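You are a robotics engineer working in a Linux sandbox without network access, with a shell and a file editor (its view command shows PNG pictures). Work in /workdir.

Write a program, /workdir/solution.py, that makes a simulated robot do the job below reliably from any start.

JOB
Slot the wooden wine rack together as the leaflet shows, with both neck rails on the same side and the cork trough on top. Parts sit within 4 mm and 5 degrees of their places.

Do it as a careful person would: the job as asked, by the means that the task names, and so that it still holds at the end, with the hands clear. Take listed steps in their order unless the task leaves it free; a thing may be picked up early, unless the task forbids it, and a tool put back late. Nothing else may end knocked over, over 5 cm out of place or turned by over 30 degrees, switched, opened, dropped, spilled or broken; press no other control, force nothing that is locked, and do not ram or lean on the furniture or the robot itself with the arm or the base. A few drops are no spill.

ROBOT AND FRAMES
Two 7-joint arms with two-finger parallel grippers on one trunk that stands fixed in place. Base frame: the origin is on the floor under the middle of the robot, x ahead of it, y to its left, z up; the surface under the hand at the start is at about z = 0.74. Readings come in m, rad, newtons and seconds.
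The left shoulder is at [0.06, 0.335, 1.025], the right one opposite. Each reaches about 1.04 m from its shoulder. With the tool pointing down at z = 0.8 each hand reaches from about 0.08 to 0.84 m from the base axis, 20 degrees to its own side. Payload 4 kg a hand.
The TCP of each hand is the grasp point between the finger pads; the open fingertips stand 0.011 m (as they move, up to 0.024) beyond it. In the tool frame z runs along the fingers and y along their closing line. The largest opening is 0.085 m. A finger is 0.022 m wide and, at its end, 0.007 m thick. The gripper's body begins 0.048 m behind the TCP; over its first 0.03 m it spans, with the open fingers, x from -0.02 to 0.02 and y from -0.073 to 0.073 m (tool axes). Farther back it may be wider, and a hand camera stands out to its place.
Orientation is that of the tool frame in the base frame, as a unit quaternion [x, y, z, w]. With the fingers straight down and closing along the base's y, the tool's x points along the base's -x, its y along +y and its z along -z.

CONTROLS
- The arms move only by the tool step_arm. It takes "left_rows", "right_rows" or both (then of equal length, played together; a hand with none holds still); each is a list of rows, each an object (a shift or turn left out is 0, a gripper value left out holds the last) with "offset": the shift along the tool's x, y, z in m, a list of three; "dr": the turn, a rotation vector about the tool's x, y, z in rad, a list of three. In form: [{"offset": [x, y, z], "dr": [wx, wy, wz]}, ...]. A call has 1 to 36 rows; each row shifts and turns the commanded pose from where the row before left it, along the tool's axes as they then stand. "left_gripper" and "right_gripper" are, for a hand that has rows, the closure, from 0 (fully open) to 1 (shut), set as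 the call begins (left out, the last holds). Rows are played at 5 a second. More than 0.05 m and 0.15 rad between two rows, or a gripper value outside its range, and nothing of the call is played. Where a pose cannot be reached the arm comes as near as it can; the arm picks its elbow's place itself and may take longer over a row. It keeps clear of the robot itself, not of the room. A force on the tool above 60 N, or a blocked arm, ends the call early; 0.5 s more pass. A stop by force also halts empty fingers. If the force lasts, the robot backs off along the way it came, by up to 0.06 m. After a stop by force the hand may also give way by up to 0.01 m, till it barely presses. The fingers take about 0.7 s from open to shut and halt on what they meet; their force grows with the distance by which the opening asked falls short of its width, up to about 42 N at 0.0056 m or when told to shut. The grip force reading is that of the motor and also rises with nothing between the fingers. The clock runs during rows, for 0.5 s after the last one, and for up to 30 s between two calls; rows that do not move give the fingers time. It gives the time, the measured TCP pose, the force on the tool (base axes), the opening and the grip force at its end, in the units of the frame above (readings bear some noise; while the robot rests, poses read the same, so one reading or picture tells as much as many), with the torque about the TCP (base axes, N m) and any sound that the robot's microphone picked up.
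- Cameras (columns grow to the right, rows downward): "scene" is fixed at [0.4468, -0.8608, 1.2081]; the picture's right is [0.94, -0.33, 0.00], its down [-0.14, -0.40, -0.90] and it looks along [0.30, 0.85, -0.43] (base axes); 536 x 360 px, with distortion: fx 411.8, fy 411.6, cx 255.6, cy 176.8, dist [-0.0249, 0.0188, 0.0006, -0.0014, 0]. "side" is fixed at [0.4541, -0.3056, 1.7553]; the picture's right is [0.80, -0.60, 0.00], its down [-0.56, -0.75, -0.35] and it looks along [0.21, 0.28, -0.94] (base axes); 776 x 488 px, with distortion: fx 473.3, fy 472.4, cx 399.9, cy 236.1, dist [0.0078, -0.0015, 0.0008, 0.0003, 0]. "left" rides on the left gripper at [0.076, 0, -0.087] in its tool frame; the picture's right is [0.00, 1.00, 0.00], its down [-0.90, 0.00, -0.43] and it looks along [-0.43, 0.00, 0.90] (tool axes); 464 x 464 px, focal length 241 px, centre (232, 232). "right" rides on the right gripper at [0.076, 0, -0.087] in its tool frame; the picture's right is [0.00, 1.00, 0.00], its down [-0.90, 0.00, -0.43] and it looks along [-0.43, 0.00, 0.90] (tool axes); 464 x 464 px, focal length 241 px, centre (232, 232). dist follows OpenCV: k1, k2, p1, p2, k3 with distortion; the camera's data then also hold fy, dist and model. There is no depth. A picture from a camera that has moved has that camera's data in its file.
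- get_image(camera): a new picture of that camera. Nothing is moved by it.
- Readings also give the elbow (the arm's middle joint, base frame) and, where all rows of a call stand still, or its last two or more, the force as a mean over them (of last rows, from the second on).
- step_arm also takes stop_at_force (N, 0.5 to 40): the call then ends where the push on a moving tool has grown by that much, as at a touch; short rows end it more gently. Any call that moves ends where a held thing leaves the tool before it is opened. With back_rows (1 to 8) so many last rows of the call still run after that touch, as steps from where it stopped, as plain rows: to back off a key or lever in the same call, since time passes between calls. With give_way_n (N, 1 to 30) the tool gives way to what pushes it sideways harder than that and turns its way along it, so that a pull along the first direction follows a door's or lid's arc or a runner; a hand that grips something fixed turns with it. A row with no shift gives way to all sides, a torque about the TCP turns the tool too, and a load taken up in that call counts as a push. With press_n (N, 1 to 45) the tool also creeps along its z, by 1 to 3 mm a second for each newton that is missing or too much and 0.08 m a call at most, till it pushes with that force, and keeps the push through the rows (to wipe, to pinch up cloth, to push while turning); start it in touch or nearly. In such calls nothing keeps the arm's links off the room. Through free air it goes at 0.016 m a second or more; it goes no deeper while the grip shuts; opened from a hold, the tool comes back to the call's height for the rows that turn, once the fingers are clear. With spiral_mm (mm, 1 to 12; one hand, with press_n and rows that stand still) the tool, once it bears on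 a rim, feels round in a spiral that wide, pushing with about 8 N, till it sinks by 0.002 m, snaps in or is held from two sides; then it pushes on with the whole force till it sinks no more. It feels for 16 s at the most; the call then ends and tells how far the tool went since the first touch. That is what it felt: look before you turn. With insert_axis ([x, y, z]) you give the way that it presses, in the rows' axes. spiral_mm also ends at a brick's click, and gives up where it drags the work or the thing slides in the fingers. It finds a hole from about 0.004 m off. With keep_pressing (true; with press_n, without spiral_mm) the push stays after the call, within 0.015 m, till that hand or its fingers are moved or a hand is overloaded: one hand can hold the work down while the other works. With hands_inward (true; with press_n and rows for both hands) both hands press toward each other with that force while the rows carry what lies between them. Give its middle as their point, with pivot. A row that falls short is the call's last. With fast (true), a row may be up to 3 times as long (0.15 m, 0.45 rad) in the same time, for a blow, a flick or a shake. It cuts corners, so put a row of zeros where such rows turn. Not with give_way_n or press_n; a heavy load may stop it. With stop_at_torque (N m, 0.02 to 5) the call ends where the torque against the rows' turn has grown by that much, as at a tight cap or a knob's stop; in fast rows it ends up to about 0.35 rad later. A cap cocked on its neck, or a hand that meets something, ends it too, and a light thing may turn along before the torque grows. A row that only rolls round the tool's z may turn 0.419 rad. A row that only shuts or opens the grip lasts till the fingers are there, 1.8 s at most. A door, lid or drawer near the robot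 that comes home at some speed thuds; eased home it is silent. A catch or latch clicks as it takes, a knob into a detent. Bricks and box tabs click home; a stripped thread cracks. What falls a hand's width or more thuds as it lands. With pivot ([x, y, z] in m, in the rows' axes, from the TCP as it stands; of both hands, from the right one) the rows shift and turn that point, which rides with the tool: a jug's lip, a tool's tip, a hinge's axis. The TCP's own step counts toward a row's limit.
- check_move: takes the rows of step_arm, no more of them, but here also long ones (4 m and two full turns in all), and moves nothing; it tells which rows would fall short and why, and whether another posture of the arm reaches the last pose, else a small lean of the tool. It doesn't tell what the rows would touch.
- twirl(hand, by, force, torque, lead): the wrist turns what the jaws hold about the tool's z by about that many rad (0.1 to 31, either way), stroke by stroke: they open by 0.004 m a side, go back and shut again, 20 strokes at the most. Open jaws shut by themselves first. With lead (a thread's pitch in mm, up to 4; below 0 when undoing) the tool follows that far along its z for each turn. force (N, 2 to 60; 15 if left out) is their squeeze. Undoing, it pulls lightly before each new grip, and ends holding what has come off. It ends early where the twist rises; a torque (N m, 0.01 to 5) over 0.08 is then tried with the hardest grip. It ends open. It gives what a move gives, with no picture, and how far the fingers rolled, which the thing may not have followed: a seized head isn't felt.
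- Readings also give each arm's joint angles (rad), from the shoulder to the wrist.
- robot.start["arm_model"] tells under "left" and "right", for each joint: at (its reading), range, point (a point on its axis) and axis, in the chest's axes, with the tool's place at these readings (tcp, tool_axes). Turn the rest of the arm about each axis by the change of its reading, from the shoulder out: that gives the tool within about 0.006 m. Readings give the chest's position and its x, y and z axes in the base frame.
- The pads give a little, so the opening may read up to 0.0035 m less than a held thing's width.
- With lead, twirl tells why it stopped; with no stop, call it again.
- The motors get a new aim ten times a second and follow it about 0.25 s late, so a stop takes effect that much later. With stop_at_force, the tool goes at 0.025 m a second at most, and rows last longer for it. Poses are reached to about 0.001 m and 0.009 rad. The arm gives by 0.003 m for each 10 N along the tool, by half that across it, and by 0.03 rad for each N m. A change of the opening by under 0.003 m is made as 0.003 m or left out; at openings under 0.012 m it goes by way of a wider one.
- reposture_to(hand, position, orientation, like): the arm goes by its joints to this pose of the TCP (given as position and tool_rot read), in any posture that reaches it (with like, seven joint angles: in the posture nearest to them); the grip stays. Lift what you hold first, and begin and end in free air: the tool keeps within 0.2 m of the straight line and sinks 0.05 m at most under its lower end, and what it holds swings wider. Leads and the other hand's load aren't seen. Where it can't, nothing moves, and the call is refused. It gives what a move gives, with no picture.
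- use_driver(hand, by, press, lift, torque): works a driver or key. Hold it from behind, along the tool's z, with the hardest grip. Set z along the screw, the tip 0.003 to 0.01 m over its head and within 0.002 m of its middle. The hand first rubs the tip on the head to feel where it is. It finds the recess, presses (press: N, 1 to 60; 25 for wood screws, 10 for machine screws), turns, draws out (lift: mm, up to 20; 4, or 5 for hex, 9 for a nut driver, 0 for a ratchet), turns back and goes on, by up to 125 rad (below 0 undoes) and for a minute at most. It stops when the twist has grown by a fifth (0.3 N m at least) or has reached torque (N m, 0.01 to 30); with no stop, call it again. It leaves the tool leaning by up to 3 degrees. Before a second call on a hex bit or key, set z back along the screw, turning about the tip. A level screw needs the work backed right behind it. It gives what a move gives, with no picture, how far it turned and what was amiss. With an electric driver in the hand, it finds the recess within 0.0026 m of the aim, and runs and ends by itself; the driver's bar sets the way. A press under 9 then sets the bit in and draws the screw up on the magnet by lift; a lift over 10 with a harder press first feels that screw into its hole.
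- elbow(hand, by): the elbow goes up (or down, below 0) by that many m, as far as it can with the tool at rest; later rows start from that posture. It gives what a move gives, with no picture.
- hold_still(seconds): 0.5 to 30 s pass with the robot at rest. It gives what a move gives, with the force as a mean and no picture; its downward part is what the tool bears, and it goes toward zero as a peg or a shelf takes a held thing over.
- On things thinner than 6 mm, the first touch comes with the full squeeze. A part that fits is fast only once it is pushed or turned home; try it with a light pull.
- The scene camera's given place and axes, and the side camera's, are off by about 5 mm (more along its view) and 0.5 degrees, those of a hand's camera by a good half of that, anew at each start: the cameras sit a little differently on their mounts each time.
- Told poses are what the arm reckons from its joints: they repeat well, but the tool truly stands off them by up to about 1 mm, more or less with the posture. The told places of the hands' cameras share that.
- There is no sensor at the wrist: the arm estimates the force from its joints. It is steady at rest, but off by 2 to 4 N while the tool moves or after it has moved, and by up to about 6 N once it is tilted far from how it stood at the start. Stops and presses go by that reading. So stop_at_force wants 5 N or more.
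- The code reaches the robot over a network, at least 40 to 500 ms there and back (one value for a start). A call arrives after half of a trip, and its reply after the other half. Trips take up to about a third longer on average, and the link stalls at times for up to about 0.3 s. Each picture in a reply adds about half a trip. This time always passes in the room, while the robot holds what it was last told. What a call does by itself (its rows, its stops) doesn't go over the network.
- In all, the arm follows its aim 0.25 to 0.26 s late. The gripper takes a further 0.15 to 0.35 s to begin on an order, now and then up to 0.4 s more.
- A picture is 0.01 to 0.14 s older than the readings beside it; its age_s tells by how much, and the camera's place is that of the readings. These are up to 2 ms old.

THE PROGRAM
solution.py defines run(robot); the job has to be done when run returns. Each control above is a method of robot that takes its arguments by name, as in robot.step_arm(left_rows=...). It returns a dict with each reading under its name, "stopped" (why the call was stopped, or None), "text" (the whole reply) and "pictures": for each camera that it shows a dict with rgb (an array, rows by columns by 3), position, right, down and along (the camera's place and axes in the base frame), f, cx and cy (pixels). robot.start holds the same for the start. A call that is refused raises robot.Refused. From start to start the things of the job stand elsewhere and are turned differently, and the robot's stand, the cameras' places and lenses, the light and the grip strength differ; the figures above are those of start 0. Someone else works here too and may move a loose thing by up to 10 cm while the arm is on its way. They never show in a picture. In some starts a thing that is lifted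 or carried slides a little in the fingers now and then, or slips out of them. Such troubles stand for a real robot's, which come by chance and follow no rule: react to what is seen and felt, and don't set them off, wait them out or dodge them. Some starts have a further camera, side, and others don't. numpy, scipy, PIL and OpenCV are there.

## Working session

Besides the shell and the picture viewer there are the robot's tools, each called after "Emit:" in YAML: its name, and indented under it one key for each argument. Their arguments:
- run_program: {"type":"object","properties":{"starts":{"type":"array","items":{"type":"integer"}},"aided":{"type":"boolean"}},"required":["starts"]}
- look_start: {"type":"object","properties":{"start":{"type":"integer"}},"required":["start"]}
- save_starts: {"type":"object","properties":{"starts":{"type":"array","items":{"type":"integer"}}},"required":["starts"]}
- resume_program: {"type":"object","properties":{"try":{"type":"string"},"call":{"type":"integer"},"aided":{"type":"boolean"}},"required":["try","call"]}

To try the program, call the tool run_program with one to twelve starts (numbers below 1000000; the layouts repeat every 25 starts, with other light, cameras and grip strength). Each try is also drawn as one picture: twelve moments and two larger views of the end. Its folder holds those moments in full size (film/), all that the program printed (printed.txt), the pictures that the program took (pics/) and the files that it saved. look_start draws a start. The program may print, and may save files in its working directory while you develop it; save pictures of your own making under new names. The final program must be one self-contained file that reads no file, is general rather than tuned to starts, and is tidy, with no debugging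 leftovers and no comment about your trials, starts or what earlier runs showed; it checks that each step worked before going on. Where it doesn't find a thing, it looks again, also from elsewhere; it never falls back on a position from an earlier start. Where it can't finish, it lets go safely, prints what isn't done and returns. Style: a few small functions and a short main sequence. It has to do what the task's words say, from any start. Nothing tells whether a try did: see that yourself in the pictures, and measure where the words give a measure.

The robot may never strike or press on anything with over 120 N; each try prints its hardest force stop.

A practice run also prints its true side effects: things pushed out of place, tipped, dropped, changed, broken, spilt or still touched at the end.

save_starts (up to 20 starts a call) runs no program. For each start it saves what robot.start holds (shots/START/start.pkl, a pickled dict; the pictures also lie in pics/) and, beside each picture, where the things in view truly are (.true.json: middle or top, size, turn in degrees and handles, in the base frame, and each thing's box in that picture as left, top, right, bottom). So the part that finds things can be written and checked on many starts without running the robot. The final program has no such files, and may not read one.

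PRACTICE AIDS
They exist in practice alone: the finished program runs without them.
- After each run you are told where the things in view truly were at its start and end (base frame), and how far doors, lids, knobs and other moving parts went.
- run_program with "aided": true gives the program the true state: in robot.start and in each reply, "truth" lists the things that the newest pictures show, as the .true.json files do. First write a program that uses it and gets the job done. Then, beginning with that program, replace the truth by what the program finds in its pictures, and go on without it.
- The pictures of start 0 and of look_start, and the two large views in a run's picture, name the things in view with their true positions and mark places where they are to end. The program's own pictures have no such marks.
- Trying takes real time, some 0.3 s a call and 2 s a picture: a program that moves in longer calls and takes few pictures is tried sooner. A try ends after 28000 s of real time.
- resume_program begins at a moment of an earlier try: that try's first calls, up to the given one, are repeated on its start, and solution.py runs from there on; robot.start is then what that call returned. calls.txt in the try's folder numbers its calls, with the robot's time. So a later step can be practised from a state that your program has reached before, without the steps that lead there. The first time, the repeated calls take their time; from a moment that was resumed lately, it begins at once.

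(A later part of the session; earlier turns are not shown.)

```bash
cd /workdir; cat dev/src/b_vision.py dev/src/c_search.py
```

```text
# ------------------------------------------------------------------ fitting edges in pictures

class Unknown:
    """A pose that a fit may change, with how far it is likely to be off (m and rad, in its axes)."""

    def __init__(self, pose, spread):
        self.pose, self.prior, self.spread = pose, pose, np.array(spread, float)


def spread(shift, turn):
    return [shift] * 3 + [turn] * 3


class View:
    """A hand camera's picture, with the camera's pose and the hands that may be in the way."""

    def __init__(self, picture, mount, hands):
        self.told = frame(picture["position"])
        self.told[:3, :3] = Rotation.from_matrix(
            np.column_stack([picture[axis] for axis in ("right", "down", "along")])).as_matrix()
        self.image = (picture["rgb"].astype(np.float32) + 40) ** 2
        self.focal, self.centre = picture["f"], np.array([picture["cx"], picture["cy"]]) - 0.5
        self.mount, self.hands = mount, hands
        self.wobble = Unknown(np.eye(4), spread(0.0006, 0.0015))

    @property
    def pose(self):
        return self.told @ self.mount.pose @ self.wobble.pose

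    def project(self, points):
        local = carry(inverse(self.pose), points)
        return self.centre + self.focal * local[..., :2] / np.maximum(local[..., 2:], 0.01)

    def sees(self, points, parts=()):
        pixels = self.project(points)
        seen = ((pixels > 4) & (pixels < np.array(self.image.shape[1::-1]) - 5)).all(1)
        for thing in [*self.hands, *parts]:
            index, to_local = np.flatnonzero(seen), inverse(thing.pose)
            seen[index] = ~thing.shape.blocks(carry(to_local, points[index]), carry(to_local, self.pose[:3, 3]))
        return seen

    def edges_of(self, part, parts):
        """The part's visible edge points (in its own frame), their pixels and their normals."""
        shape = part.shape
        seen = self.sees(carry(part.pose, shape.points + 0.0003 * shape.outward), parts)
        points, tangents = shape.points[seen], shape.tangents[seen]
        pixels = self.project(carry(part.pose, points))
        along = self.project(carry(part.pose, points + 0.003 * tangents)) - pixels
        keep = length(along) > 0.7
        return points[keep], pixels[keep], along[keep, ::-1] * (-1, 1) / length(along[keep])[:, None]

    def steps_near(self, pixels, normals, reach):
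        """The three strongest colour steps along each normal: their offsets and strengths."""
        offsets = np.arange(-reach - 1.5, reach + 1.6, 0.5)
        line = pixels[:, None] + offsets[None, :, None] * normals[:, None]
        colours = sum(cv2.remap(self.image, (line + side * normals[:, None, ::-1] * (-1, 1)).astype(np.float32),
                                None, cv2.INTER_LINEAR, borderMode=cv2.BORDER_REPLICATE) for side in (-1.2, 0, 1.2))
        slope = np.linalg.norm(colours[:, 3:] + colours[:, 2:-1] - colours[:, 1:-2] - colours[:, :-3], axis=2)
        before, here, after = slope[:, :-2], slope[:, 1:-1], slope[:, 2:]
        brightness = (colours[:, 2:-3] + colours[:, 3:-2]).mean(2)
        peaks = np.where((here > before) & (here >= after), here, 0) / (2 * brightness)
        places = offsets[2:-3] + 0.25 + 0.25 * (before - after) / np.minimum(before - 2 * here + after, -1e-6)
        best = np.argsort(-peaks, axis=1)[:, :3]
        return np.take_along_axis(places, best, 1), np.take_along_axis(peaks, best, 1)


def locate_camera(views, tool):
    """Shifts a camera's mount to where its pictures, the last taken at this tool pose, show the bright flanks of the open pads."""
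    view, best = views[-1], np.zeros(3)
    view.mount.pose, grey = np.eye(4), np.mean([np.log(view.image.mean(2)) for view in views], axis=0)
    rim = [(u, v) for u in (-1, 1) for v in np.linspace(-0.9, 0.9, 10)] + [(u, v) for u in (-0.5, 0, 0.5) for v in (-1, 1)]
    rims = [carry(tool, [(FINGER / 2, side * (0.0465 + u * (0.0027 + out)), -0.0098 + v * (0.0175 + out))
                         for u, v in rim for side in (-1, 1)]) for out in (-0.001, 0.001)]
    for step in 0.001, 0.0002:
        shifts = best + step * np.mgrid[-15:16, -15:16, -15:16].reshape(3, -1).T
        pixels = (view.project(points - (shifts @ view.told[:3, :3].T)[:, None]) for points in rims)
        inside, outside = (cv2.remap(grey, at.astype(np.float32), None, cv2.INTER_LINEAR) for at in pixels)
        best = shifts[np.tanh(inside - outside).sum(1).argmax()]
    view.mount.pose = view.mount.prior = frame(best)


def crowded(pixels, normals):
    """Edge points that have a second edge running so close by that the two blur into one."""
    a, b = cKDTree(pixels).query_pairs(4.0, output_type="ndarray").T
    apart = np.abs(((pixels[a] - pixels[b]) * normals[a]).sum(1))
    close = (apart > 0.6) & (apart < 2.2) & (np.abs((normals[a] * normals[b]).sum(1)) > 0.93)
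    return np.isin(np.arange(len(pixels)), np.r_[a[close], b[close]])


def match_edges(view, part, parts, reach):
    points, pixels, normals = view.edges_of(part, parts)
    if len(points) < 5:
        return None
    offsets, strengths = view.steps_near(pixels, normals, reach)
    trust = np.clip((strengths - 0.02) / 0.10, 0, 1) * (strengths / (strengths[:, :1] + 1e-6)) ** 0.5
    trust *= np.where(crowded(pixels, normals), 0.15, 1)[:, None]
    return points, normals, (pixels * normals).sum(1)[:, None] + offsets, trust


def edge_equations(view, part, body, match, scale):
    """Weighted residuals and their slopes by the body's pose and by the camera's."""
    points, normals, found, trust = match
    to_camera = inverse(view.pose)
    local = carry(to_camera @ part.pose, points)
    ray = local[:, :2] / local[:, 2:]
    misses = found - ((view.centre + view.focal * ray) * normals).sum(1)[:, None]
    weights = trust / (1 + (misses / scale) ** 2) ** 2
    chosen = np.arange(len(points)), weights.argmax(1)
    slope = view.focal / local[:, 2:] * np.c_[normals, -(ray * normals).sum(1)]
    in_body = slope @ (to_camera @ body.pose)[:3, :3]
    by_body = np.c_[in_body, np.cross(carry(inverse(body.pose) @ part.pose, points), in_body)]
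    return misses[chosen], weights[chosen], by_body, -np.c_[slope, np.cross(local, slope)]


def fit(views, groups, others=(), reaches=(6, 4, 2.5), cameras=()):
    """Moves each group of parts, as one body, till its edges lie on those of the pictures.

    groups holds pairs of a list of parts and the spread of its pose. others only hide things.
    cameras are those of the views' wobbles and mounts that are to be fitted along."""
    bodies = [Unknown(parts[0].pose, group_spread) for parts, group_spread in groups]
    members = [(part, body, inverse(body.pose) @ part.pose) for (parts, _), body in zip(groups, bodies) for part in parts]
    everything = list({*others, *(part for part, _, _ in members)})
    unknowns = bodies + list(cameras)
    columns = {unknown: 6 * i + np.arange(6) for i, unknown in enumerate(unknowns)}
    for reach in reaches:
        matches = [(view, part, body, match_edges(view, part, everything, reach)) for view in views for part, body, _ in members]
        for scale in reach * np.array([0.7, 0.5, 0.4, 0.3]):
            stiffness = np.concatenate([unknown.spread for unknown in unknowns]) ** -2.0
            normal = np.diag(stiffness)
            pull = -stiffness * np.concatenate([step_between(u.prior, u.pose) for u in unknowns])
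            for view, part, body, match in matches:
                if match:
                    misses, weights, by_body, by_camera = edge_equations(view, part, body, match, scale)
                    moved = [u for u in (body, view.wobble, view.mount) if u in columns]
                    slopes = np.hstack([by_body, by_camera, by_camera][:len(moved)])
                    index = np.concatenate([columns[u] for u in moved])
                    normal[np.ix_(index, index)] += slopes.T @ (weights[:, None] * slopes)
                    pull[index] += slopes.T @ (weights * misses)
            for unknown, step in zip(unknowns, np.linalg.solve(normal, pull).reshape(-1, 6)):
                unknown.pose = unknown.pose @ frame(step[:3], step[3:])
            for part, body, place in members:
                part.pose = body.pose @ place


def agreement(views, part, others=()):
    """The share of the part's visible edges that the pictures show, and how many points that rests on."""
    hits = []
    for view in views:
        _, pixels, normals = view.edges_of(part, list({part, *others}))
        if len(pixels):
            offsets, strengths = view.steps_near(pixels, normals, 2.5)
            hits += list(((np.abs(offsets) < 1.0) & (strengths > np.maximum(0.05, 0.4 * strengths[:, :1]))).any(1))
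    return (np.mean(hits) if hits else 0.0), len(hits)


# ------------------------------------------------------------------ searching for parts

RANDOM = np.random.default_rng(0)
RESTING = [0.01, 0.01, 0.0003, 0.001, 0.001, 0.05]
ANY_WAY, NUDGED = spread(0.01, 0.1), spread(0.003, 0.03)
SLOT_PLAY = [0.003, 0.005, 0.003, 0.13, 0.04, 0.04]


def edge_field(view, known):
    """Each pixel's edge direction, as the cosine and sine of twice its angle, where nothing known explains it;
    and, as a third layer, where no known thing would hide an edge."""
    smooth = cv2.GaussianBlur(np.log(view.image) / 16, (0, 0), 0.7)
    field = ((cv2.Sobel(smooth, -1, 0, 1) - 1j * cv2.Sobel(smooth, -1, 1, 0)) ** 2).sum(2)
    field /= np.abs(field) + 0.04 ** 2
    grid = np.mgrid[2:field.shape[0]:4, 2:field.shape[1]:4].T.swapaxes(0, 1)[..., ::-1]
    far = carry(view.pose, np.c_[(grid.reshape(-1, 2) - view.centre) / view.focal, np.ones(grid.size // 2)])
    free, bare = (cv2.resize(cv2.erode(view.sees(far, things).reshape(grid.shape[:2]).astype(np.float32), None), field.shape[::-1])
                  for things in ([], known))
    for part in known:
        _, pixels, normals = view.edges_of(part, known)
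        strokes = pixels[:, None] + np.array([[-1.5], [1.5]]) * normals[:, None, ::-1] * (-1, 1)
        cv2.polylines(free, np.round(strokes).astype(np.int32), False, 0, 3)
    return np.dstack([field.real * free, field.imag * free, bare]).astype(np.float32)


def blurred(field, blur):
    """The edges, widened and set off against their surroundings; the third layer is the cost of finding none."""
    edges = cv2.GaussianBlur(field[..., :2], (0, 0), blur) - cv2.GaussianBlur(field[..., :2], (0, 0), 4 * blur)
    return np.dstack([edges, field[..., 2] * 0.08 / blur])


def edge_scores(view, field, shape, poses):
    """How well the shape's lengthwise edges, and its other ones, follow the picture's in each of the poses."""
    pick = shape.landmarks
    points, tangents, outward = (a[pick].T.astype(np.float32) for a in (shape.points, shape.tangents, shape.outward))
    local = (inverse(view.pose) @ poses).astype(np.float32)
    turns, places = np.ascontiguousarray(local[:, :3, :3].swapaxes(0, 1)), local[:, :3, 3].T[..., None]
    x, y, z = turns @ points + places
    dx, dy, dz = turns @ tangents
    eye = -(turns * places).sum(0)
    facing = eye @ outward - (points * outward).sum(0) > -0.5 * z
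    z = np.maximum(z, 0.01)
    x, y = x / z, y / z
    dx, dy = dx - x * dz, dy - y * dz
    focal, (column, row) = np.float32(view.focal), view.centre.astype(np.float32)
    found = cv2.remap(field, focal * x + column, focal * y + row, cv2.INTER_NEAREST)
    along = found[..., 0] * (dx * dx - dy * dy) + found[..., 1] * 2 * dx * dy
    return (facing * (along / (dx * dx + dy * dy + 0.02) - found[..., 2])).reshape(len(poses), 2, -1).sum(2)


def jiggled(poses, sizes):
    steps = RANDOM.normal(size=(len(poses), 6)) * sizes
    return poses @ frames(steps[:, :3], Rotation.from_rotvec(steps[:, 3:]))


def best_distinct(poses, scores):
    """The indices of the poses, best first, without those that are much like a better one."""
    order = np.argsort(-scores)
    cells = np.round(np.c_[poses[:, :3, 3] / 0.008, np.abs(poses[:, :3, 0]) * 6, poses[:, 2, 1:3] * 2])[order]
    return order[np.sort(np.unique(cells @ RANDOM.random(8), return_index=True)[1])]


def likely_poses(views, known, shape, poses, free):
    """Lets the best of the guessed poses climb towards the pictures' edges, ever more sharply."""
    plain = [edge_field(view, known) for view in views]
    sizes = np.r_[np.ones(3), 1 / np.hypot(np.roll(shape.high, 1), np.roll(shape.high, 2))] * free

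    def scores(poses):
        both = np.vstack([sum(edge_scores(view, field, shape, poses[i:i + 1000]) for view, field in zip(views, fields))
                          for i in range(0, len(poses), 1000)])
        return both.min(1) + 0.1 * both.sum(1)

    for blur, keep, rounds in (3.0, 3000, 12), (2.0, 1000, 25), (1.2, 300, 40):
        fields = [blurred(field, blur) for field in plain]
        best = scores(poses)
        order = best_distinct(poses, best)[:keep]
        poses, best = poses[order], best[order]
        for _ in range(rounds):
            tried = jiggled(poses, 0.001 * blur * sizes)
            new = scores(tried)
            poses[new > best], best = tried[new > best], np.maximum(best, new)
    return poses[best_distinct(poses, best)]


def alike(a, b, shift, turn):
    """Whether two poses of a part are about the same; every part looks the same turned end for end."""
    return np.linalg.norm(a[:3, 3] - b[:3, 3]) < shift and min(gap(a, b)[1], gap(a, b @ HALF_TURN)[1]) < turn


def overlap(part, other):
    return other.shape.holds(carry(inverse(other.pose) @ part.pose, part.shape.points - 0.003 * part.shape.outward)).sum() > 5


def mixed(count, *choices):
    """Random numbers, each from one of several normal distributions (mean, size)."""
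    draws = np.array([mean + size * RANDOM.normal(size=count) for mean, size in choices])
    return draws[RANDOM.integers(len(choices), size=count), np.arange(count)]


def standing_guesses(shape, count=100000):
    """Random poses in which the shape stands anywhere in front of the robot."""
    places = np.c_[RANDOM.uniform((0.55, -0.65), (0.90, 0.50), (count, 2)), np.full(count, BOARD_Z - shape.low[2])]
    return frames(places, Rotation.from_euler("z", mixed(count, (0, 0.06), (0, 2))[:, None]))


def fallen_guesses(part, count=200000):
    """Random poses in which a lost part may have come to rest, most of them near its last place."""
    yaw = heading(part.pose) + mixed(count, (0, 0.05), (0, 0.2), (0, 2))
    pitch = mixed(count, (0, 0), (0, 0.02), (0, 0.25))
    roll = mixed(count, (0, 0), (0, 0.6), (0, 2), (QUARTER, 0.2), (-QUARTER, 0.2))
    turns = Rotation.from_euler("ZYX", np.c_[yaw, pitch, roll])
    drop = max(part.points[:, 2].min() - BOARD_Z, 0.06)
    lowest = BOARD_Z + mixed(count, (0, 0), (0, 0), (0.003, 0.009), (0.003, 0.009), (0.6 * drop, 0.4 * drop))
    places = part.centre[:2] + mixed(count, (0.03, 0), (0.07, 0))[:, None] * RANDOM.normal(size=(count, 2))
    return frames(np.c_[places, lowest + np.abs(turns.as_matrix()[:, 2]) @ part.shape.high], turns)


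def evidence(views, part, others):
    share, points = agreement(views, part, others)
    return (share - 0.4) * np.sqrt(points)


def candidates(views, known, kind, guesses, freedom):
    """Parts of this kind, and their lookalikes, fitted to the edges that the known things leave over."""
    def possible(part):
        return part.points[:, 2].min() > TABLE_Z - 0.004 and not any(overlap(part, other) for other in known)

    def ranked(parts):
        return sorted(itertools.islice(filter(possible, parts), 40), key=lambda part: -evidence(views, part, known))

    def fitted(pose):
        part = Part(kind, pose)
        fit(views, [([part], freedom)], known, reaches=(5, 4, 3, 2.5))
        return part

    free = np.array(freedom) > spread(0.004, 0.04)
    rough = ranked(Part(kind, pose) for pose in likely_poses(views, known, SHAPES[kind], guesses, free))
    found = ranked(fitted(part.pose) for part in rough[:6])
    if found:  # Edges may have been taken for their neighbours.
        near = [found[0].pose @ frame(way * shift) for shift in 0.005 * np.eye(3)[free[:3]] for way in (-1, 1)]
        found = ranked(found + [fitted(pose) for pose in near])
    if found and free.all():
        near = jiggled(np.tile(found[0].pose, (6, 1, 1)), [0.002, 0.004, 0.004, 0.25, 0.02, 0.02])
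        found = ranked(found + [fitted(pose) for pose in near])
        found += ranked(fitted(part.pose @ UPSIDE_DOWN) for part in found[:2])
    return [Part(twin, part.pose) for part in found for twin in KIT if twin[-4:] == kind[-4:]]


# ------------------------------------------------------------------ what is known of the work

class Scene:
    """The parts that have been found, the holders they came in, and the parts that went missing."""

    def __init__(self):
        self.parts, self.holders, self.lost, self.setbacks = [], [], [], 0

    def around(self, *parts):
        return [other for other in self.parts + self.holders if other not in parts]

    def obstacles(self, *parts):
        """The leaflet stands right behind the work, and to its left there may be a wall or a door."""
        corner = frame(np.max([holder.centre for holder in self.holders] or [(9, 9, 0)], axis=0) * (1, 1, 0))
        return self.around(*parts) + [Obstacle(solid, corner) for solid in (LEAFLET, WALL)]

    def of_kind(self, kind):
        return [part for part in self.parts if part.kind == kind]

    def missing(self):
        return [kind for kind, count in KIT.items() if len(self.of_kind(kind)) < count]

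    @property
    def plinth(self):
        return self.of_kind("plinth")[0]

    def seats(self):
        return [Part(kind, plinth.pose @ place) for plinth in self.of_kind("plinth") for kind, place in STEPS]

    def seated(self, kind, place):
        return [part for plinth in self.of_kind("plinth") for part in self.of_kind(kind)
                if alike(part.pose, plinth.pose @ place, 0.003, 0.05)]

    def rack(self, without=None):
        seated = [part for step in STEPS for part in self.seated(*step) if part is not without]
        return self.of_kind("plinth") + seated

    def lose(self, part):
        if part in self.parts:
            self.parts.remove(part)
            self.lost.append(part)

    def refit(self, views, cameras):
        """Fits the known parts to the pictures, and gives up those that aren't seen and bear none that is."""
        rack = self.rack()
        groups = [[part] for part in self.parts if part not in rack] + [rack] * bool(rack)
        if groups:
            bodies = [(group, RESTING if group[0].upright else NUDGED) for group in groups]
            fit(views, bodies, self.holders, (6, 4, 3, 2.5, 2.5), cameras)
        seen = {part: agreement(views, part, self.around()) for part in self.parts}
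        top = max((part.centre[2] for part in rack if seen[part][0] >= 0.6), default=0)
        for part, (share, points) in seen.items():
            if share < 0.6 and points > 100 and not (part in rack and part.centre[2] < top - 0.01):
                self.lose(part)

    def search(self, views, freedom):
        """Adds those of the missing parts that the pictures clearly show."""
        found = []
        for kind in self.missing():
            fallen = [fallen_guesses(part) for part in self.lost if part.kind == kind and freedom is ANY_WAY]
            guesses = np.concatenate([standing_guesses(SHAPES[kind])] + fallen[-2:])
            found += candidates(views, self.around(), kind, guesses, freedom)
        for part in sorted(found, key=lambda part: -evidence(views, part, self.around())):
            rests = clearance(part.points, self.around()) < 0.008 and not any(overlap(part, other) for other in self.around())
            if rests and part.kind in self.missing() and evidence(views, part, self.around()) > 4:
                self.parts.append(part)
                if part.kind == "side" and part.pose[2, 2] < 0:  # A side is the same either way up.
                    part.pose = part.pose @ UPSIDE_DOWN

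    def update(self, views, mounts):
        """The first pictures, where all parts still stand, also calibrate the cameras' mounts."""
        first = not self.holders
        cameras = [view.wobble for view in views] + (mounts if first else [])
        self.refit(views, cameras)
        for freedom in (RESTING, RESTING, ANY_WAY) if first else (ANY_WAY, ANY_WAY):
            if self.missing():
                self.search(views, freedom)
                self.refit(views, cameras)
        self.lost = [part for part in self.lost if part.kind in self.missing()]
        for seat in self.seats():  # A part may be aslant in its notches for as long as another one leans on it.
            for part, turn in itertools.product(self.of_kind(seat.kind), (np.eye(4), HALF_TURN)):
                if np.all(np.abs(step_between(seat.pose @ turn, part.pose)) < SLOT_PLAY):
                    part.pose = seat.pose @ turn

    def note_holders(self):
        for part in self.parts:
            kind = part.kind[-4:] + " holder"
            if kind in SHAPES and part.upright:
                self.holders.append(Part(kind, level((*part.centre[:2], BOARD_Z + SHAPES[kind].high[2]), heading(part.pose))))
```

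```bash
cd /workdir; cat dev/src/d_arms.py dev/src/e_plan.py
```

```text
# ------------------------------------------------------------------ the arms

SHOULDERS = {"left": np.array([0.06, 0.335, 1.025]), "right": np.array([0.06, -0.335, 1.025])}
WRIST, CAMERA = np.array([0, 0, -0.31]), np.array([0.076, 0, -0.087])
UPPER_ARM, FOREARM = 0.421, 0.314
REST = {"left": tool_pose((0.58, 0.30, 1.18), 0, 20), "right": tool_pose((0.58, -0.42, 1.18), 0, 20)}
JOINT_SIGNS = {"left": np.array([-1, 1, 1, 1, 1, 1, 1]), "right": np.array([1, 1, -1, 1, -1, 1, -1])}


def wrist_of(tool):
    return tool[..., :3, :3] @ WRIST + tool[..., :3, 3]


def elbow_up(hand, tool):
    """Where the elbow is at its highest for a tool pose (or for each of many), and the normal of the arm's plane."""
    wrist = wrist_of(tool) - SHOULDERS[hand]
    reach, across = length(wrist)[..., None], np.cross(UP, wrist) / length(wrist[..., :2])[..., None]
    along = (UPPER_ARM ** 2 - FOREARM ** 2 + reach ** 2) / (2 * reach)
    height = np.sqrt(np.maximum(UPPER_ARM ** 2 - along ** 2, 0))
    return SHOULDERS[hand] + (along * wrist + height * np.cross(wrist, across)) / reach, across


def stretch_left(hand, tool):
    return UPPER_ARM + FOREARM - 0.005 - length(wrist_of(tool) - SHOULDERS[hand])


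def ease(hand, tool):
    """Below 0 where the arm is stretched or folded up, or its wrist overbent or wound up; small where the wrist is straight."""
    (elbow, across), wrist = elbow_up(hand, tool), wrist_of(tool)
    reach, forearm = length(wrist - SHOULDERS[hand]), (wrist - elbow) / FOREARM
    straight, bend, camera_side = ((tool[..., :3, axis] * way).sum(-1) for axis, way in (
        (2, forearm), (2, np.cross(across, forearm)), (0, np.cross(across, UP) + UP)))
    return np.min([UPPER_ARM + FOREARM - 0.01 - reach, reach - 0.31, elbow[..., 0] - SHOULDERS[hand][0],
                   0.05 * np.maximum(bend + 0.4, 0.1) ** 2, 0.1 * (straight + 0.3), 0.1 * (camera_side + 0.55)], axis=0)


def posture(hand, tool, near):
    """The joint angles for a tool pose, with the elbow up and the wrist flipped whichever way is nearer to the given ones."""
    (elbow, across), wrist = elbow_up(hand, tool), wrist_of(tool)
    swing = np.arctan2(-across[0], across[1])
    upper, fore = (np.arctan2(link @ np.cross(across, UP), link[2]) for link in (elbow - SHOULDERS[hand], wrist - elbow))
    angles = (Rotation.from_euler("ZY", (swing, fore)).inv() * Rotation.from_matrix((tool @ HALF_TURN)[:3, :3])).as_euler("ZYZ")
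    flipped = (angles - np.copysign((np.pi, 0, np.pi), angles)) * (1, -1, 1)
    return min((np.r_[swing, upper, 0, fore - upper, way] * JOINT_SIGNS[hand] for way in (angles, flipped)),
               key=lambda joints: np.linalg.norm((joints - near)[4:] * (1, 2.5, 0.7)) + 20 * (np.abs(joints).max() > 2.8))


def swing(hand, start, goal, joints, stride):
    """The postures and tool poses of the arm as it turns its joints evenly, stride rad at a time, from start to goal."""
    first = posture(hand, start, joints)
    last = posture(hand, goal, first * (1, 1, 1, 1, 0.3, 1, 0.3))
    postures = np.linspace(first, last, int(np.abs(last - first).max() / stride) + 2)
    angles = postures * JOINT_SIGNS[hand]
    upper = Rotation.from_euler("ZYZ", angles[:, :3])
    fore = upper * Rotation.from_euler("Y", angles[:, 3:4])
    tool = fore * Rotation.from_euler("ZYZ", angles[:, 4:])
    return postures, frames(SHOULDERS[hand] + upper.apply(UPPER_ARM * UP) + fore.apply(FOREARM * UP) - tool.apply(WRIST), tool) @ HALF_TURN


def poses_along(start, path, stride):
    poses = [start]
    for goal in path:
        origin = poses[-1]
        shift, turn = gap(origin, goal)
        count = max(1, int(np.ceil(max(shift, 0.3 * turn) / stride - 1e-6)))
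        poses += [between(origin, goal, (i + 1) / count) for i in range(count)]
    return poses


def rows_through(poses):
    steps = [step_between(a, b) for a, b in zip(poses, poses[1:])]
    return [{"offset": step[:3].tolist(), "dr": step[3:].tolist()} for step in steps]


def closure(opening):
    return float(np.clip(1 - opening / FULL_OPENING, 0, 1))


class Arms:
    """The robot's two hands, their commanded poses and their cameras."""

    def __init__(self, robot):
        self.robot, self.reading = robot, robot.start
        self.aims = {hand: self.pose(hand) for hand in HANDS}
        self.mounts = {hand: Unknown(np.eye(4), spread(0.002, 0.006)) for hand in HANDS}

    def pose(self, hand):
        return frame(self.reading[hand + "_position"], Rotation.from_quat(self.reading[hand + "_tool_rot"]).as_rotvec())

    def opening(self, hand):
        return self.reading[hand + "_opening"]

    def joints(self, hand):
        return np.array(self.reading[hand + "_joint angles"])

    def arrived(self, hand, goal):
        shift, turn = gap(goal, self.pose(hand))
        there = not self.reading["stopped"] and shift < 0.006 and turn < 0.04
        self.aims[hand] = between(goal, self.pose(hand), 0.25 if there else 1)
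        return there

    def move(self, hand, path, stride=0.04, opening=None, force=None):
        """Goes through the poses of the path, stride a row; tells whether the tool got to its end."""
        poses = poses_along(self.aims[hand], path, stride)
        options = {} if force is None else {"stop_at_force": force}
        if opening is not None:
            options[hand + "_gripper"] = closure(opening)
        for first in range(0, len(poses) - 1, 35):
            leg = poses[first:first + 36]
            self.reading = self.robot.step_arm(**{hand + "_rows": rows_through(leg + leg[-1:])}, **options)
            if not self.arrived(hand, leg[-1]):
                return False
        return True

    def grip(self, hand, opening):
        self.reading = self.robot.step_arm(**{hand + "_rows": [{}], hand + "_gripper": closure(opening)})

    def feel_down(self, hand):
        """Presses lightly downward and circles, till what is held sinks into its notches."""
        down = -self.pose(hand)[2, :3]
        self.reading = self.robot.step_arm(**{hand + "_rows": [{}] * 3}, press_n=10, spiral_mm=2, insert_axis=down.tolist())
        self.aims[hand] = self.pose(hand)

    def swing(self, hand, goal):
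        """Goes to the goal by the joints, so that the elbow stays up, off the room, and the wrist far from its ends."""
        postures, tools = swing(hand, self.aims[hand], goal, self.joints(hand), 0.8)
        for joints, tool in zip(postures[1:], tools[1:]):
            try:
                self.reading = self.robot.reposture_to(hand=hand, position=tool[:3, 3].tolist(), like=joints.tolist(),
                                                       orientation=Rotation.from_matrix(tool[:3, :3]).as_quat().tolist())
            except self.robot.Refused:
                self.move(hand, [tool], 0.01, force=12)
            if not self.arrived(hand, tool):
                return False
        return True

    def sweep(self, hand, goal):
        """Tool poses that span the hand's way to the goal."""
        start = self.aims[hand]
        return [start, *swing(hand, raised(start, max(goal[2, 3] - start[2, 3], 0)), goal, self.joints(hand), 0.1)[1]]

    def look(self, hand):
        picture = self.robot.get_image(camera=hand)["pictures"][hand]
        return View(picture, self.mounts[hand], [hand_at(self.pose(h), self.opening(h), h != hand) for h in HANDS])


# ------------------------------------------------------------------ keeping clear

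@lru_cache
def hand_points(opening):
    """Points on the gripper, the wrist and the camera, in the tool frame."""
    return carry(HAND_AXES, hand_solid(opening).edge_points(0.008)[0])


def swept(points, poses):
    return np.vstack([carry(pose, points) for pose in poses])


def clearance(points, parts, floor=BOARD_Z):
    """How near the points come to the parts or to the surface under them."""
    return min([points[:, 2].min() - floor] + [part.shape.distance(carry(inverse(part.pose), points)).min() for part in parts])


def route(hand, start, goal, joints, points, things):
    """The lowest poses over start and goal between which the arm can swing with these points (in the tool frame)
    clear of the things, or else the least bad ones; and how near the points come to anything in that swing."""
    options = []
    for height in min(start[2, 3], goal[2, 3]) + np.arange(0, 0.4, 0.015):
        over = [raised(pose, height - pose[2, 3]) if height > pose[2, 3] else pose for pose in (start, goal)]
        if options and min(stretch_left(hand, pose) for pose in over) < 0:
            break
        across = swept(points, swing(hand, *over, joints, 0.05)[1])
        upright = swept(points, poses_along(start, over[:1], 0.03) + poses_along(goal, over[1:], 0.03))
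        gaps = np.array([[clearance(cloud, [thing]) for thing in things] for cloud in (across, upright)])
        options.append((np.maximum([[0.018], [0]] - gaps, 0).sum(), over, gaps[0].min()))
        if gaps[0].min() > 0.018:
            break
    return min(options, key=lambda option: option[0])[1:]


def arm_line(hand, tool):
    """Points along the arm, from the shoulder to the gripper and on to its camera."""
    corners = np.array([SHOULDERS[hand], elbow_up(hand, tool)[0], *carry(tool, [WRIST, 0.1 * WRIST, CAMERA * (0.6, 1, 1)])])
    return np.linspace(corners[:-1], corners[1:], 10).reshape(-1, 3)


def arms_apart(hand, tools, other_tools):
    """The least room between this arm and the other one, each at any of its tool poses."""
    own, other = (np.vstack([arm_line(*way) for way in itertools.product([side], poses)])
                  for side, poses in ((hand, tools), (OTHER[hand], other_tools)))
    return cKDTree(own).query(other)[0].min() - 0.13


def looking_at(target, yaw, tilt, distance):
    """The tool pose that shows the target in the free, upper part of its camera's picture."""
    tool = tool_pose((0, 0, 0), yaw, tilt)
    return shifted(tool, target - carry(tool, CAMERA + (0, 0, distance)))


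# ------------------------------------------------------------------ planning

Grasp = namedtuple("Grasp", "pose width opening cost")
Move = namedtuple("Move", "hand part grasp goal")
RACK_YAW = np.radians(60)
GRIP_DEPTH = {"plinth": 0.023, "neck rail": 0.044, "belly rail": 0.044, "side": 0.048, "trough": 0.021}
OVERVIEW = {
    "left": [((0.60, 0.15, 1.10), 0, 25), ((0.69, 0.08, 0.96), -30, 38), ((0.65, 0.22, 0.96), 35, 18), ((0.60, 0.24, 0.98), -10, 32)],
    "right": [((0.60, -0.30, 1.10), 0, 25), ((0.66, -0.36, 0.98), -45, 25), ((0.66, -0.26, 0.98), 60, 45), ((0.62, -0.22, 0.98), 10, 33)],
}


def grasps(kind, roll, places, tilts, depths):
    """Grasps, in the part's frame, from the side that is on top when it is rolled by so many quarter turns."""
    shape, turn = SHAPES[kind], frame(turn=(-roll * QUARTER, 0, 0))
    _, half, top = np.abs(carry(turn, shape.high))
    width = THICK if kind == "plinth" else 2 * half
    points, found = hand_points(width + 0.012), []
    pads = [[(x, y, fingertip(width) - z) for x in np.linspace(-0.01, 0.01, 11) for z in np.arange(0.001, 0.03, 0.002)]
            for y in (0.001 - width / 2, width / 2 - 0.001)]
    for (x, y), yaw, tilt, depth in itertools.product(places, (0, 180), tilts, depths):
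        corner = tool_pose((x, y, top - depth), yaw, tilt)
        pose = turn @ corner @ frame((FINGER / 2, 0, -fingertip(width)))
        borne = width < 0.07 and all(shape.holds(carry(pose, pad)).sum() > 12 for pad in pads)
        if borne and shape.distance(carry(pose, points[points[:, 2] < -0.04])).min() > 0.001:
            found.append(Grasp(pose, width, width + 0.012, 0.0003 * abs(tilt - 30) + max(depths) - depth + 0.1 * abs(x)))
    return found


def top_grasps(kind):
    """The grasps for putting a part in: by its faces from above, over its middle; the plinth by a bar."""
    places = itertools.product((0, -0.05, 0.05), (-SIDE_AT, SIDE_AT)) if kind == "plinth" else [(0, 0)]
    return grasps(kind, 0, places, range(10, 51, 5), GRIP_DEPTH[kind] - np.arange(0, 0.017, 0.004))


def end_grasps(kind):
    """Grasps by the faces near an end, which leave the middle free for the other hand."""
    depth = min(GRIP_DEPTH[kind], 0.035)
    return [grasp for roll in (0, 2) for grasp in grasps(kind, roll, [(-0.08, 0), (0.08, 0)], (0, 20, 40, 60), [depth])]


def pinches(kind):
    """Grasps for a part that lies flat: across its width, or by a corner with one finger in a notch."""
    places = [(x, 0) for x in (-0.095, -0.08, -0.006, 0.006, 0.08, 0.095)]
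    found = [grasp for roll in (-1, 1) for grasp in grasps(kind, roll, places, (0, 15, 30), (0.017, 0.0105))]
    end, _, top = SHAPES[kind].high
    wall, depth = (TROUGH_NOTCH / 2, TROUGH_DEPTH) if kind == "side" else (SIDE_AT + SLOT / 2, SLOT_DEPTH)
    for way, face, tilt, under in itertools.product((-1, 1), (-1, 1), (30, 60, 90), (0.010, 0.0045) * (kind != "trough")):
        rise = min((THICK / 2 + under) * np.tan(np.radians(tilt)), FINGER * np.sin(np.radians(tilt)))
        corner = tool_pose((way * (end + wall) / 2, -face * under, top - depth + 0.0015 + rise), -90 * face, tilt)
        pose = corner @ frame((-FINGER / 2, 0, -fingertip(end - wall)))
        found += [Grasp(flip @ tool, end - wall, end - wall + 0.0055, 0.07 - 0.0002 * tilt - under)
                  for tool in (pose, pose @ HALF_TURN) for flip in (np.eye(4), UPSIDE_DOWN)]
    return found


def room(scene, hand, tools, opening, part=None, floor=BOARD_Z):
    """How freely the hand and its forearm stand at these poses."""
    forearm = np.linspace(carry(tools[0], WRIST), elbow_up(hand, tools[0])[0], 8)
    return min(clearance(swept(hand_points(opening), tools), scene.obstacles(part), floor), clearance(forearm, scene.around(part)) - 0.06)


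def holds(scene, part, poses, choices):
    """The ways in which a hand can hold the part in one of these poses, with how easy they are, best first."""
    far_hand = None if part is scene.plinth else HANDS[int(part.centre[1] > scene.plinth.centre[1])]
    floor, found = min(BOARD_Z, part.points[:, 2].min()), []
    for hand, grasp, pose in itertools.product(HANDS, choices, poses):
        tool = pose @ grasp.pose
        comfort = min(ease(hand, tool), ease(hand, raised(tool, 0.045)), 0.04)
        space = comfort > 0 and room(scene, hand, [backed(tool, back) for back in (0, 0.02, 0.05)], grasp.opening, part, floor)
        if space > 0.001:
            score = comfort + 4 * min(space, 0.004) - grasp.cost - 0.05 * (hand == far_hand)
            found.append((score, Move(hand, part, grasp, pose)))
    return sorted(found, key=lambda hold: -hold[0])


def direct_move(scene, part, goals, via=()):
    """The easiest way for one hand to take the part to one of the goals; an empty list if there is none.
    The more setbacks there have been in a row, the more the choice is left to chance."""
    choices = top_grasps(part.kind)
    stages = [{(move.hand, id(move.grasp)): score for score, move in holds(scene, part, [pose], choices)} for pose in (part.pose, *via)]
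    moves = [(min(score, *(stage.get((move.hand, id(move.grasp)), -1) for stage in stages)), move)
             for score, move in holds(scene, part, goals, choices)
             if (move.hand, id(move.grasp)) in stages[0] and gap(part.pose, move.goal)[1] < 2]
    return [max(moves, key=lambda move: move[0] + RANDOM.normal(0, 0.003 * max(scene.setbacks - 1, 0)))[1]] if moves else []


def side_by_side(a, b):
    """Whether two hands can come to, hold and leave the same part with these grasps."""
    return all(clearance(swept(hand_points(one.opening + 0.02), [backed(one.pose, back) for back in (0, 0.04, 0.08)]),
                         [hand_at(other.pose, other.opening)], -1) > 0.015 for one, other in ((a, b), (b, a)))


def meeting(scene, giver, start, taker, least_ease):
    """A pose in free air beside the rack where the part can pass from one hand to the other; None if none is found."""
    def way_free(move, other):
        beside = [Part(part.kind, pose), hand_at(pose @ other.grasp.pose, other.grasp.opening)]
        ready = backed(pose @ move.grasp.pose, 0.1)
        return (room(scene, move.hand, [pose @ move.grasp.pose, ready], FULL_OPENING, part) > 0.02
                and arms_apart(move.hand, [pose @ move.grasp.pose], [REST[other.hand]]) > 0.02
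                and route(move.hand, REST[move.hand], ready, 0, hand_points(FULL_OPENING)[::3], scene.obstacles(part) + beside)[1] > 0.018)

    def detour(hand, *ends):
        places = swing(hand, *ends, 0, 0.3)[1][:, :3, 3]
        return np.linalg.norm(np.diff(places, axis=0), axis=1).sum() - np.linalg.norm(places[-1] - places[0])

    part, count = giver.part, 30000
    side = np.sign(part.centre[1] - scene.plinth.centre[1])
    loaded = np.vstack([hand_points(giver.grasp.width), carry(inverse(giver.grasp.pose), part.shape.points)])[::3]
    places = scene.plinth.centre + RANDOM.uniform((-0.08, 0.1, 0.15), (0.02, 0.25, 0.4), (count, 3)) * (1, side, 1)
    poses = frames(places, Rotation.from_quat(RANDOM.normal(size=(count, 4))))
    poses = poses[(poses @ giver.grasp.pose)[:, 2, 2] < -0.1]
    comfort = np.min([ease(move.hand, backed(poses @ move.grasp.pose, back)) for move in (giver, taker) for back in (0, 0.1)], axis=0)
    options = []
    for pose, score in list(zip(poses[comfort > least_ease], comfort[comfort > least_ease]))[:60]:
        wide = (detour(giver.hand, start @ giver.grasp.pose, pose @ giver.grasp.pose)
                + detour(taker.hand, REST[taker.hand], pose @ taker.grasp.pose))
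        options += [(min(score, 0.04) - 0.05 * wide - 0.05 * pose[2, 3], pose)] * bool(wide < 0.45)
    for _, pose in sorted(options, key=lambda option: -option[0]):
        if (clearance(carry(pose, part.shape.points), scene.obstacles(part)) > 0.04 and way_free(giver, taker) and way_free(taker, giver)
                and route(giver.hand, start @ giver.grasp.pose, pose @ giver.grasp.pose, 0, loaded, scene.obstacles(part))[1] > 0.018):
            return pose


def relay(scene, part, goals):
    """Moves that take a fallen part from hand to hand until it is held as for putting it in; an empty list if none are found."""
    middles = end_grasps(part.kind)
    starts = holds(scene, part, [part.pose], top_grasps(part.kind)[::5] + middles + pinches(part.kind))
    ends = holds(scene, part, goals, top_grasps(part.kind))
    for tries in range(400 * bool(starts and ends)):
        first, last = (options[RANDOM.integers(min(len(options), 2 + tries // 12))][1] for options in (starts, ends))
        middle = Move(OTHER[first.hand], part, middles[RANDOM.integers(len(middles))], None)
        chain, moves, pose = [first] + [middle] * (first.hand == last.hand) + [last], [], part.pose
        if all(side_by_side(giver.grasp, taker.grasp) for giver, taker in zip(chain, chain[1:])):
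            for giver, taker in zip(chain, chain[1:]):
                pose = meeting(scene, giver, pose, taker, max(0.032 - 0.0001 * tries, 0.012))
                if pose is None:
                    break
                moves.append(giver._replace(goal=pose))
            else:
                return moves + [last]
    return []


def free_spots(scene, part):
    """Poses, either way round, in which the part can stand beside an empty holder."""
    others = [other for other in scene.parts if other is not part] + scene.seats()
    spots = [holder.pose @ frame((0, y, part.shape.high[2] - holder.shape.high[2])) for holder in scene.holders for y in (-0.024, 0.024)]
    spots = [spot for spot in spots if part.shape.high[1] < THICK and clearance(carry(spot, part.shape.points), others, 0) > 0.021]
    return spots + [spot @ HALF_TURN for spot in spots]


def next_moves(scene, kind, goal):
    """Moves that bring a part of this kind to the goal, or else take a fallen part out of the way. What lies on the rack goes first."""
    loose = sorted((part for part in scene.parts if part not in scene.rack()), key=lambda part: gap(part.pose, goal)[0])
    fallen = sorted((part for part in loose if not part.upright), key=lambda part: -part.centre[2])
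    blocking = [part for part in loose if clearance(part.points, [Part(kind, raised(goal, z)) for z in (0, 0.04)], 0) < 0.002]
    on_rack = [part for part in fallen if clearance(part.points, scene.seats() + scene.rack(), 0) < 0.004]
    spares = [part for part in loose if part.kind == kind and not blocking]
    for group in on_rack, blocking, spares, fallen:
        for plan, part in itertools.product((direct_move, relay), group):
            fits = part.kind == kind and blocking in ([], [part])
            moves = plan(scene, part, [goal, goal @ HALF_TURN] if fits else free_spots(scene, part))
            if moves:
                return moves
    return []


def parking(scene, move, tool, held, origin):
    """A tool pose from which to put the held part down: standing beside a holder, else as it was found, else just near there."""
    hand, part, grasp, _ = move
    for spot in sorted(free_spots(scene, part), key=lambda spot: -ease(hand, spot @ inverse(held))) + [origin]:
        low = raised(spot, 0.005) @ inverse(held)
        if ease(hand, low) > 0 and room(scene, hand, [low], grasp.opening, part, TABLE_Z) > 0:
            return raised(low, 0.025)
    return shifted(tool, (origin - tool @ held)[:3, 3] * (1, 1, 0))


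def lookout(scene, hand, goal, busy):
    """A pose from which the hand sees a face of the part at its goal, clear of the other hand's poses."""
    normal = goal[:2, 1] * np.sign(goal[:2, 1] @ (goal[:2, 3] - SHOULDERS[hand][:2]))
    facing = np.degrees(np.arctan2(normal[1], normal[0]))
    options = itertools.product(range(-80, 81, 10), (44, 38, 32, 26), (0.28, 0.32, 0.36, 0.42, 0.5))
    for turn, tilt, distance in sorted(options, key=lambda o: -np.cos(np.radians(o[0])) * o[1] / o[2]):
        tool = looking_at(goal[:3, 3] + 0.015 * UP, facing + turn, tilt, distance)
        if ease(hand, tool) > 0.015 and arms_apart(hand, [tool], busy) > 0.04 and room(scene, hand, [tool], FULL_OPENING) > 0.03:
            return tool
    return REST[hand]


def viewpoints(scene, hand, target):
    """Up to four poses from which the hand has the target in sight, near it and from unlike directions."""
    def in_sight(tool):
        ends = np.array([target + 0.03 * UP, carry(tool, CAMERA)])
        return clearance(np.linspace(*ends, 40), scene.rack(), 0) > 0.005

    tools = [looking_at(target, *way) for way in RANDOM.uniform((-100, 5, 0.25), (100, 45, 0.45), (400, 3))]
    tools = [tool for tool in tools if ease(hand, tool) > 0.015 and arms_apart(hand, [tool], [REST[OTHER[hand]]]) > 0.04
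             and in_sight(tool) and room(scene, hand, [tool], FULL_OPENING) > 0.04]
    chosen = []
    for _ in range(4 * bool(tools)):
        chosen.append(max(tools, key=lambda tool: min([1] + [np.linalg.norm(tool[:3, 2] - other[:3, 2]) for other in chosen])
                          - 2 * np.linalg.norm(carry(tool, CAMERA) - target)))
    return sorted(chosen, key=heading)


def close_looks(scene, hand):
    """Viewpoints round the last places of the lost parts on this hand's side, or else round the rack."""
    side = 1 if hand == "left" else -1
    targets = [np.r_[part.centre[:2], BOARD_Z + 0.03] for part in scene.lost[-2:]] or [scene.rack()[-1].centre]
    return [tool for target in targets if side * (target[1] - scene.plinth.centre[1]) > -0.12 for tool in viewpoints(scene, hand, target)]


def overview(scene, hand):
    """Viewpoints over this hand's half of the table, a little different each time."""
    clear = max([0] + [part.points[:, 2].max() for part in scene.parts + scene.lost]) + 0.09
    return [tool_pose(np.maximum(position + RANDOM.uniform(-0.015, 0.015, 3), (-1, -1, clear)), yaw + RANDOM.uniform(-6, 6), tilt)
            for position, yaw, tilt in OVERVIEW[hand]]


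def building_site(scene):
    """Where the plinth is to stand: midway between the holders, not too far off, and turned so that
    its rails point to the left arm and its sides to the right one."""
    plinth = scene.plinth
    nearest = [min((holder.centre for holder in scene.holders if holder.kind == kind), key=lambda at: abs(at[1] - plinth.centre[1]))
               for kind in ("rail holder", "side holder")]
    x, y, _ = np.mean(nearest, axis=0)
    return level((x - np.clip(x - 0.68, 0.004, 0.03), y, plinth.centre[2]), RACK_YAW)
```

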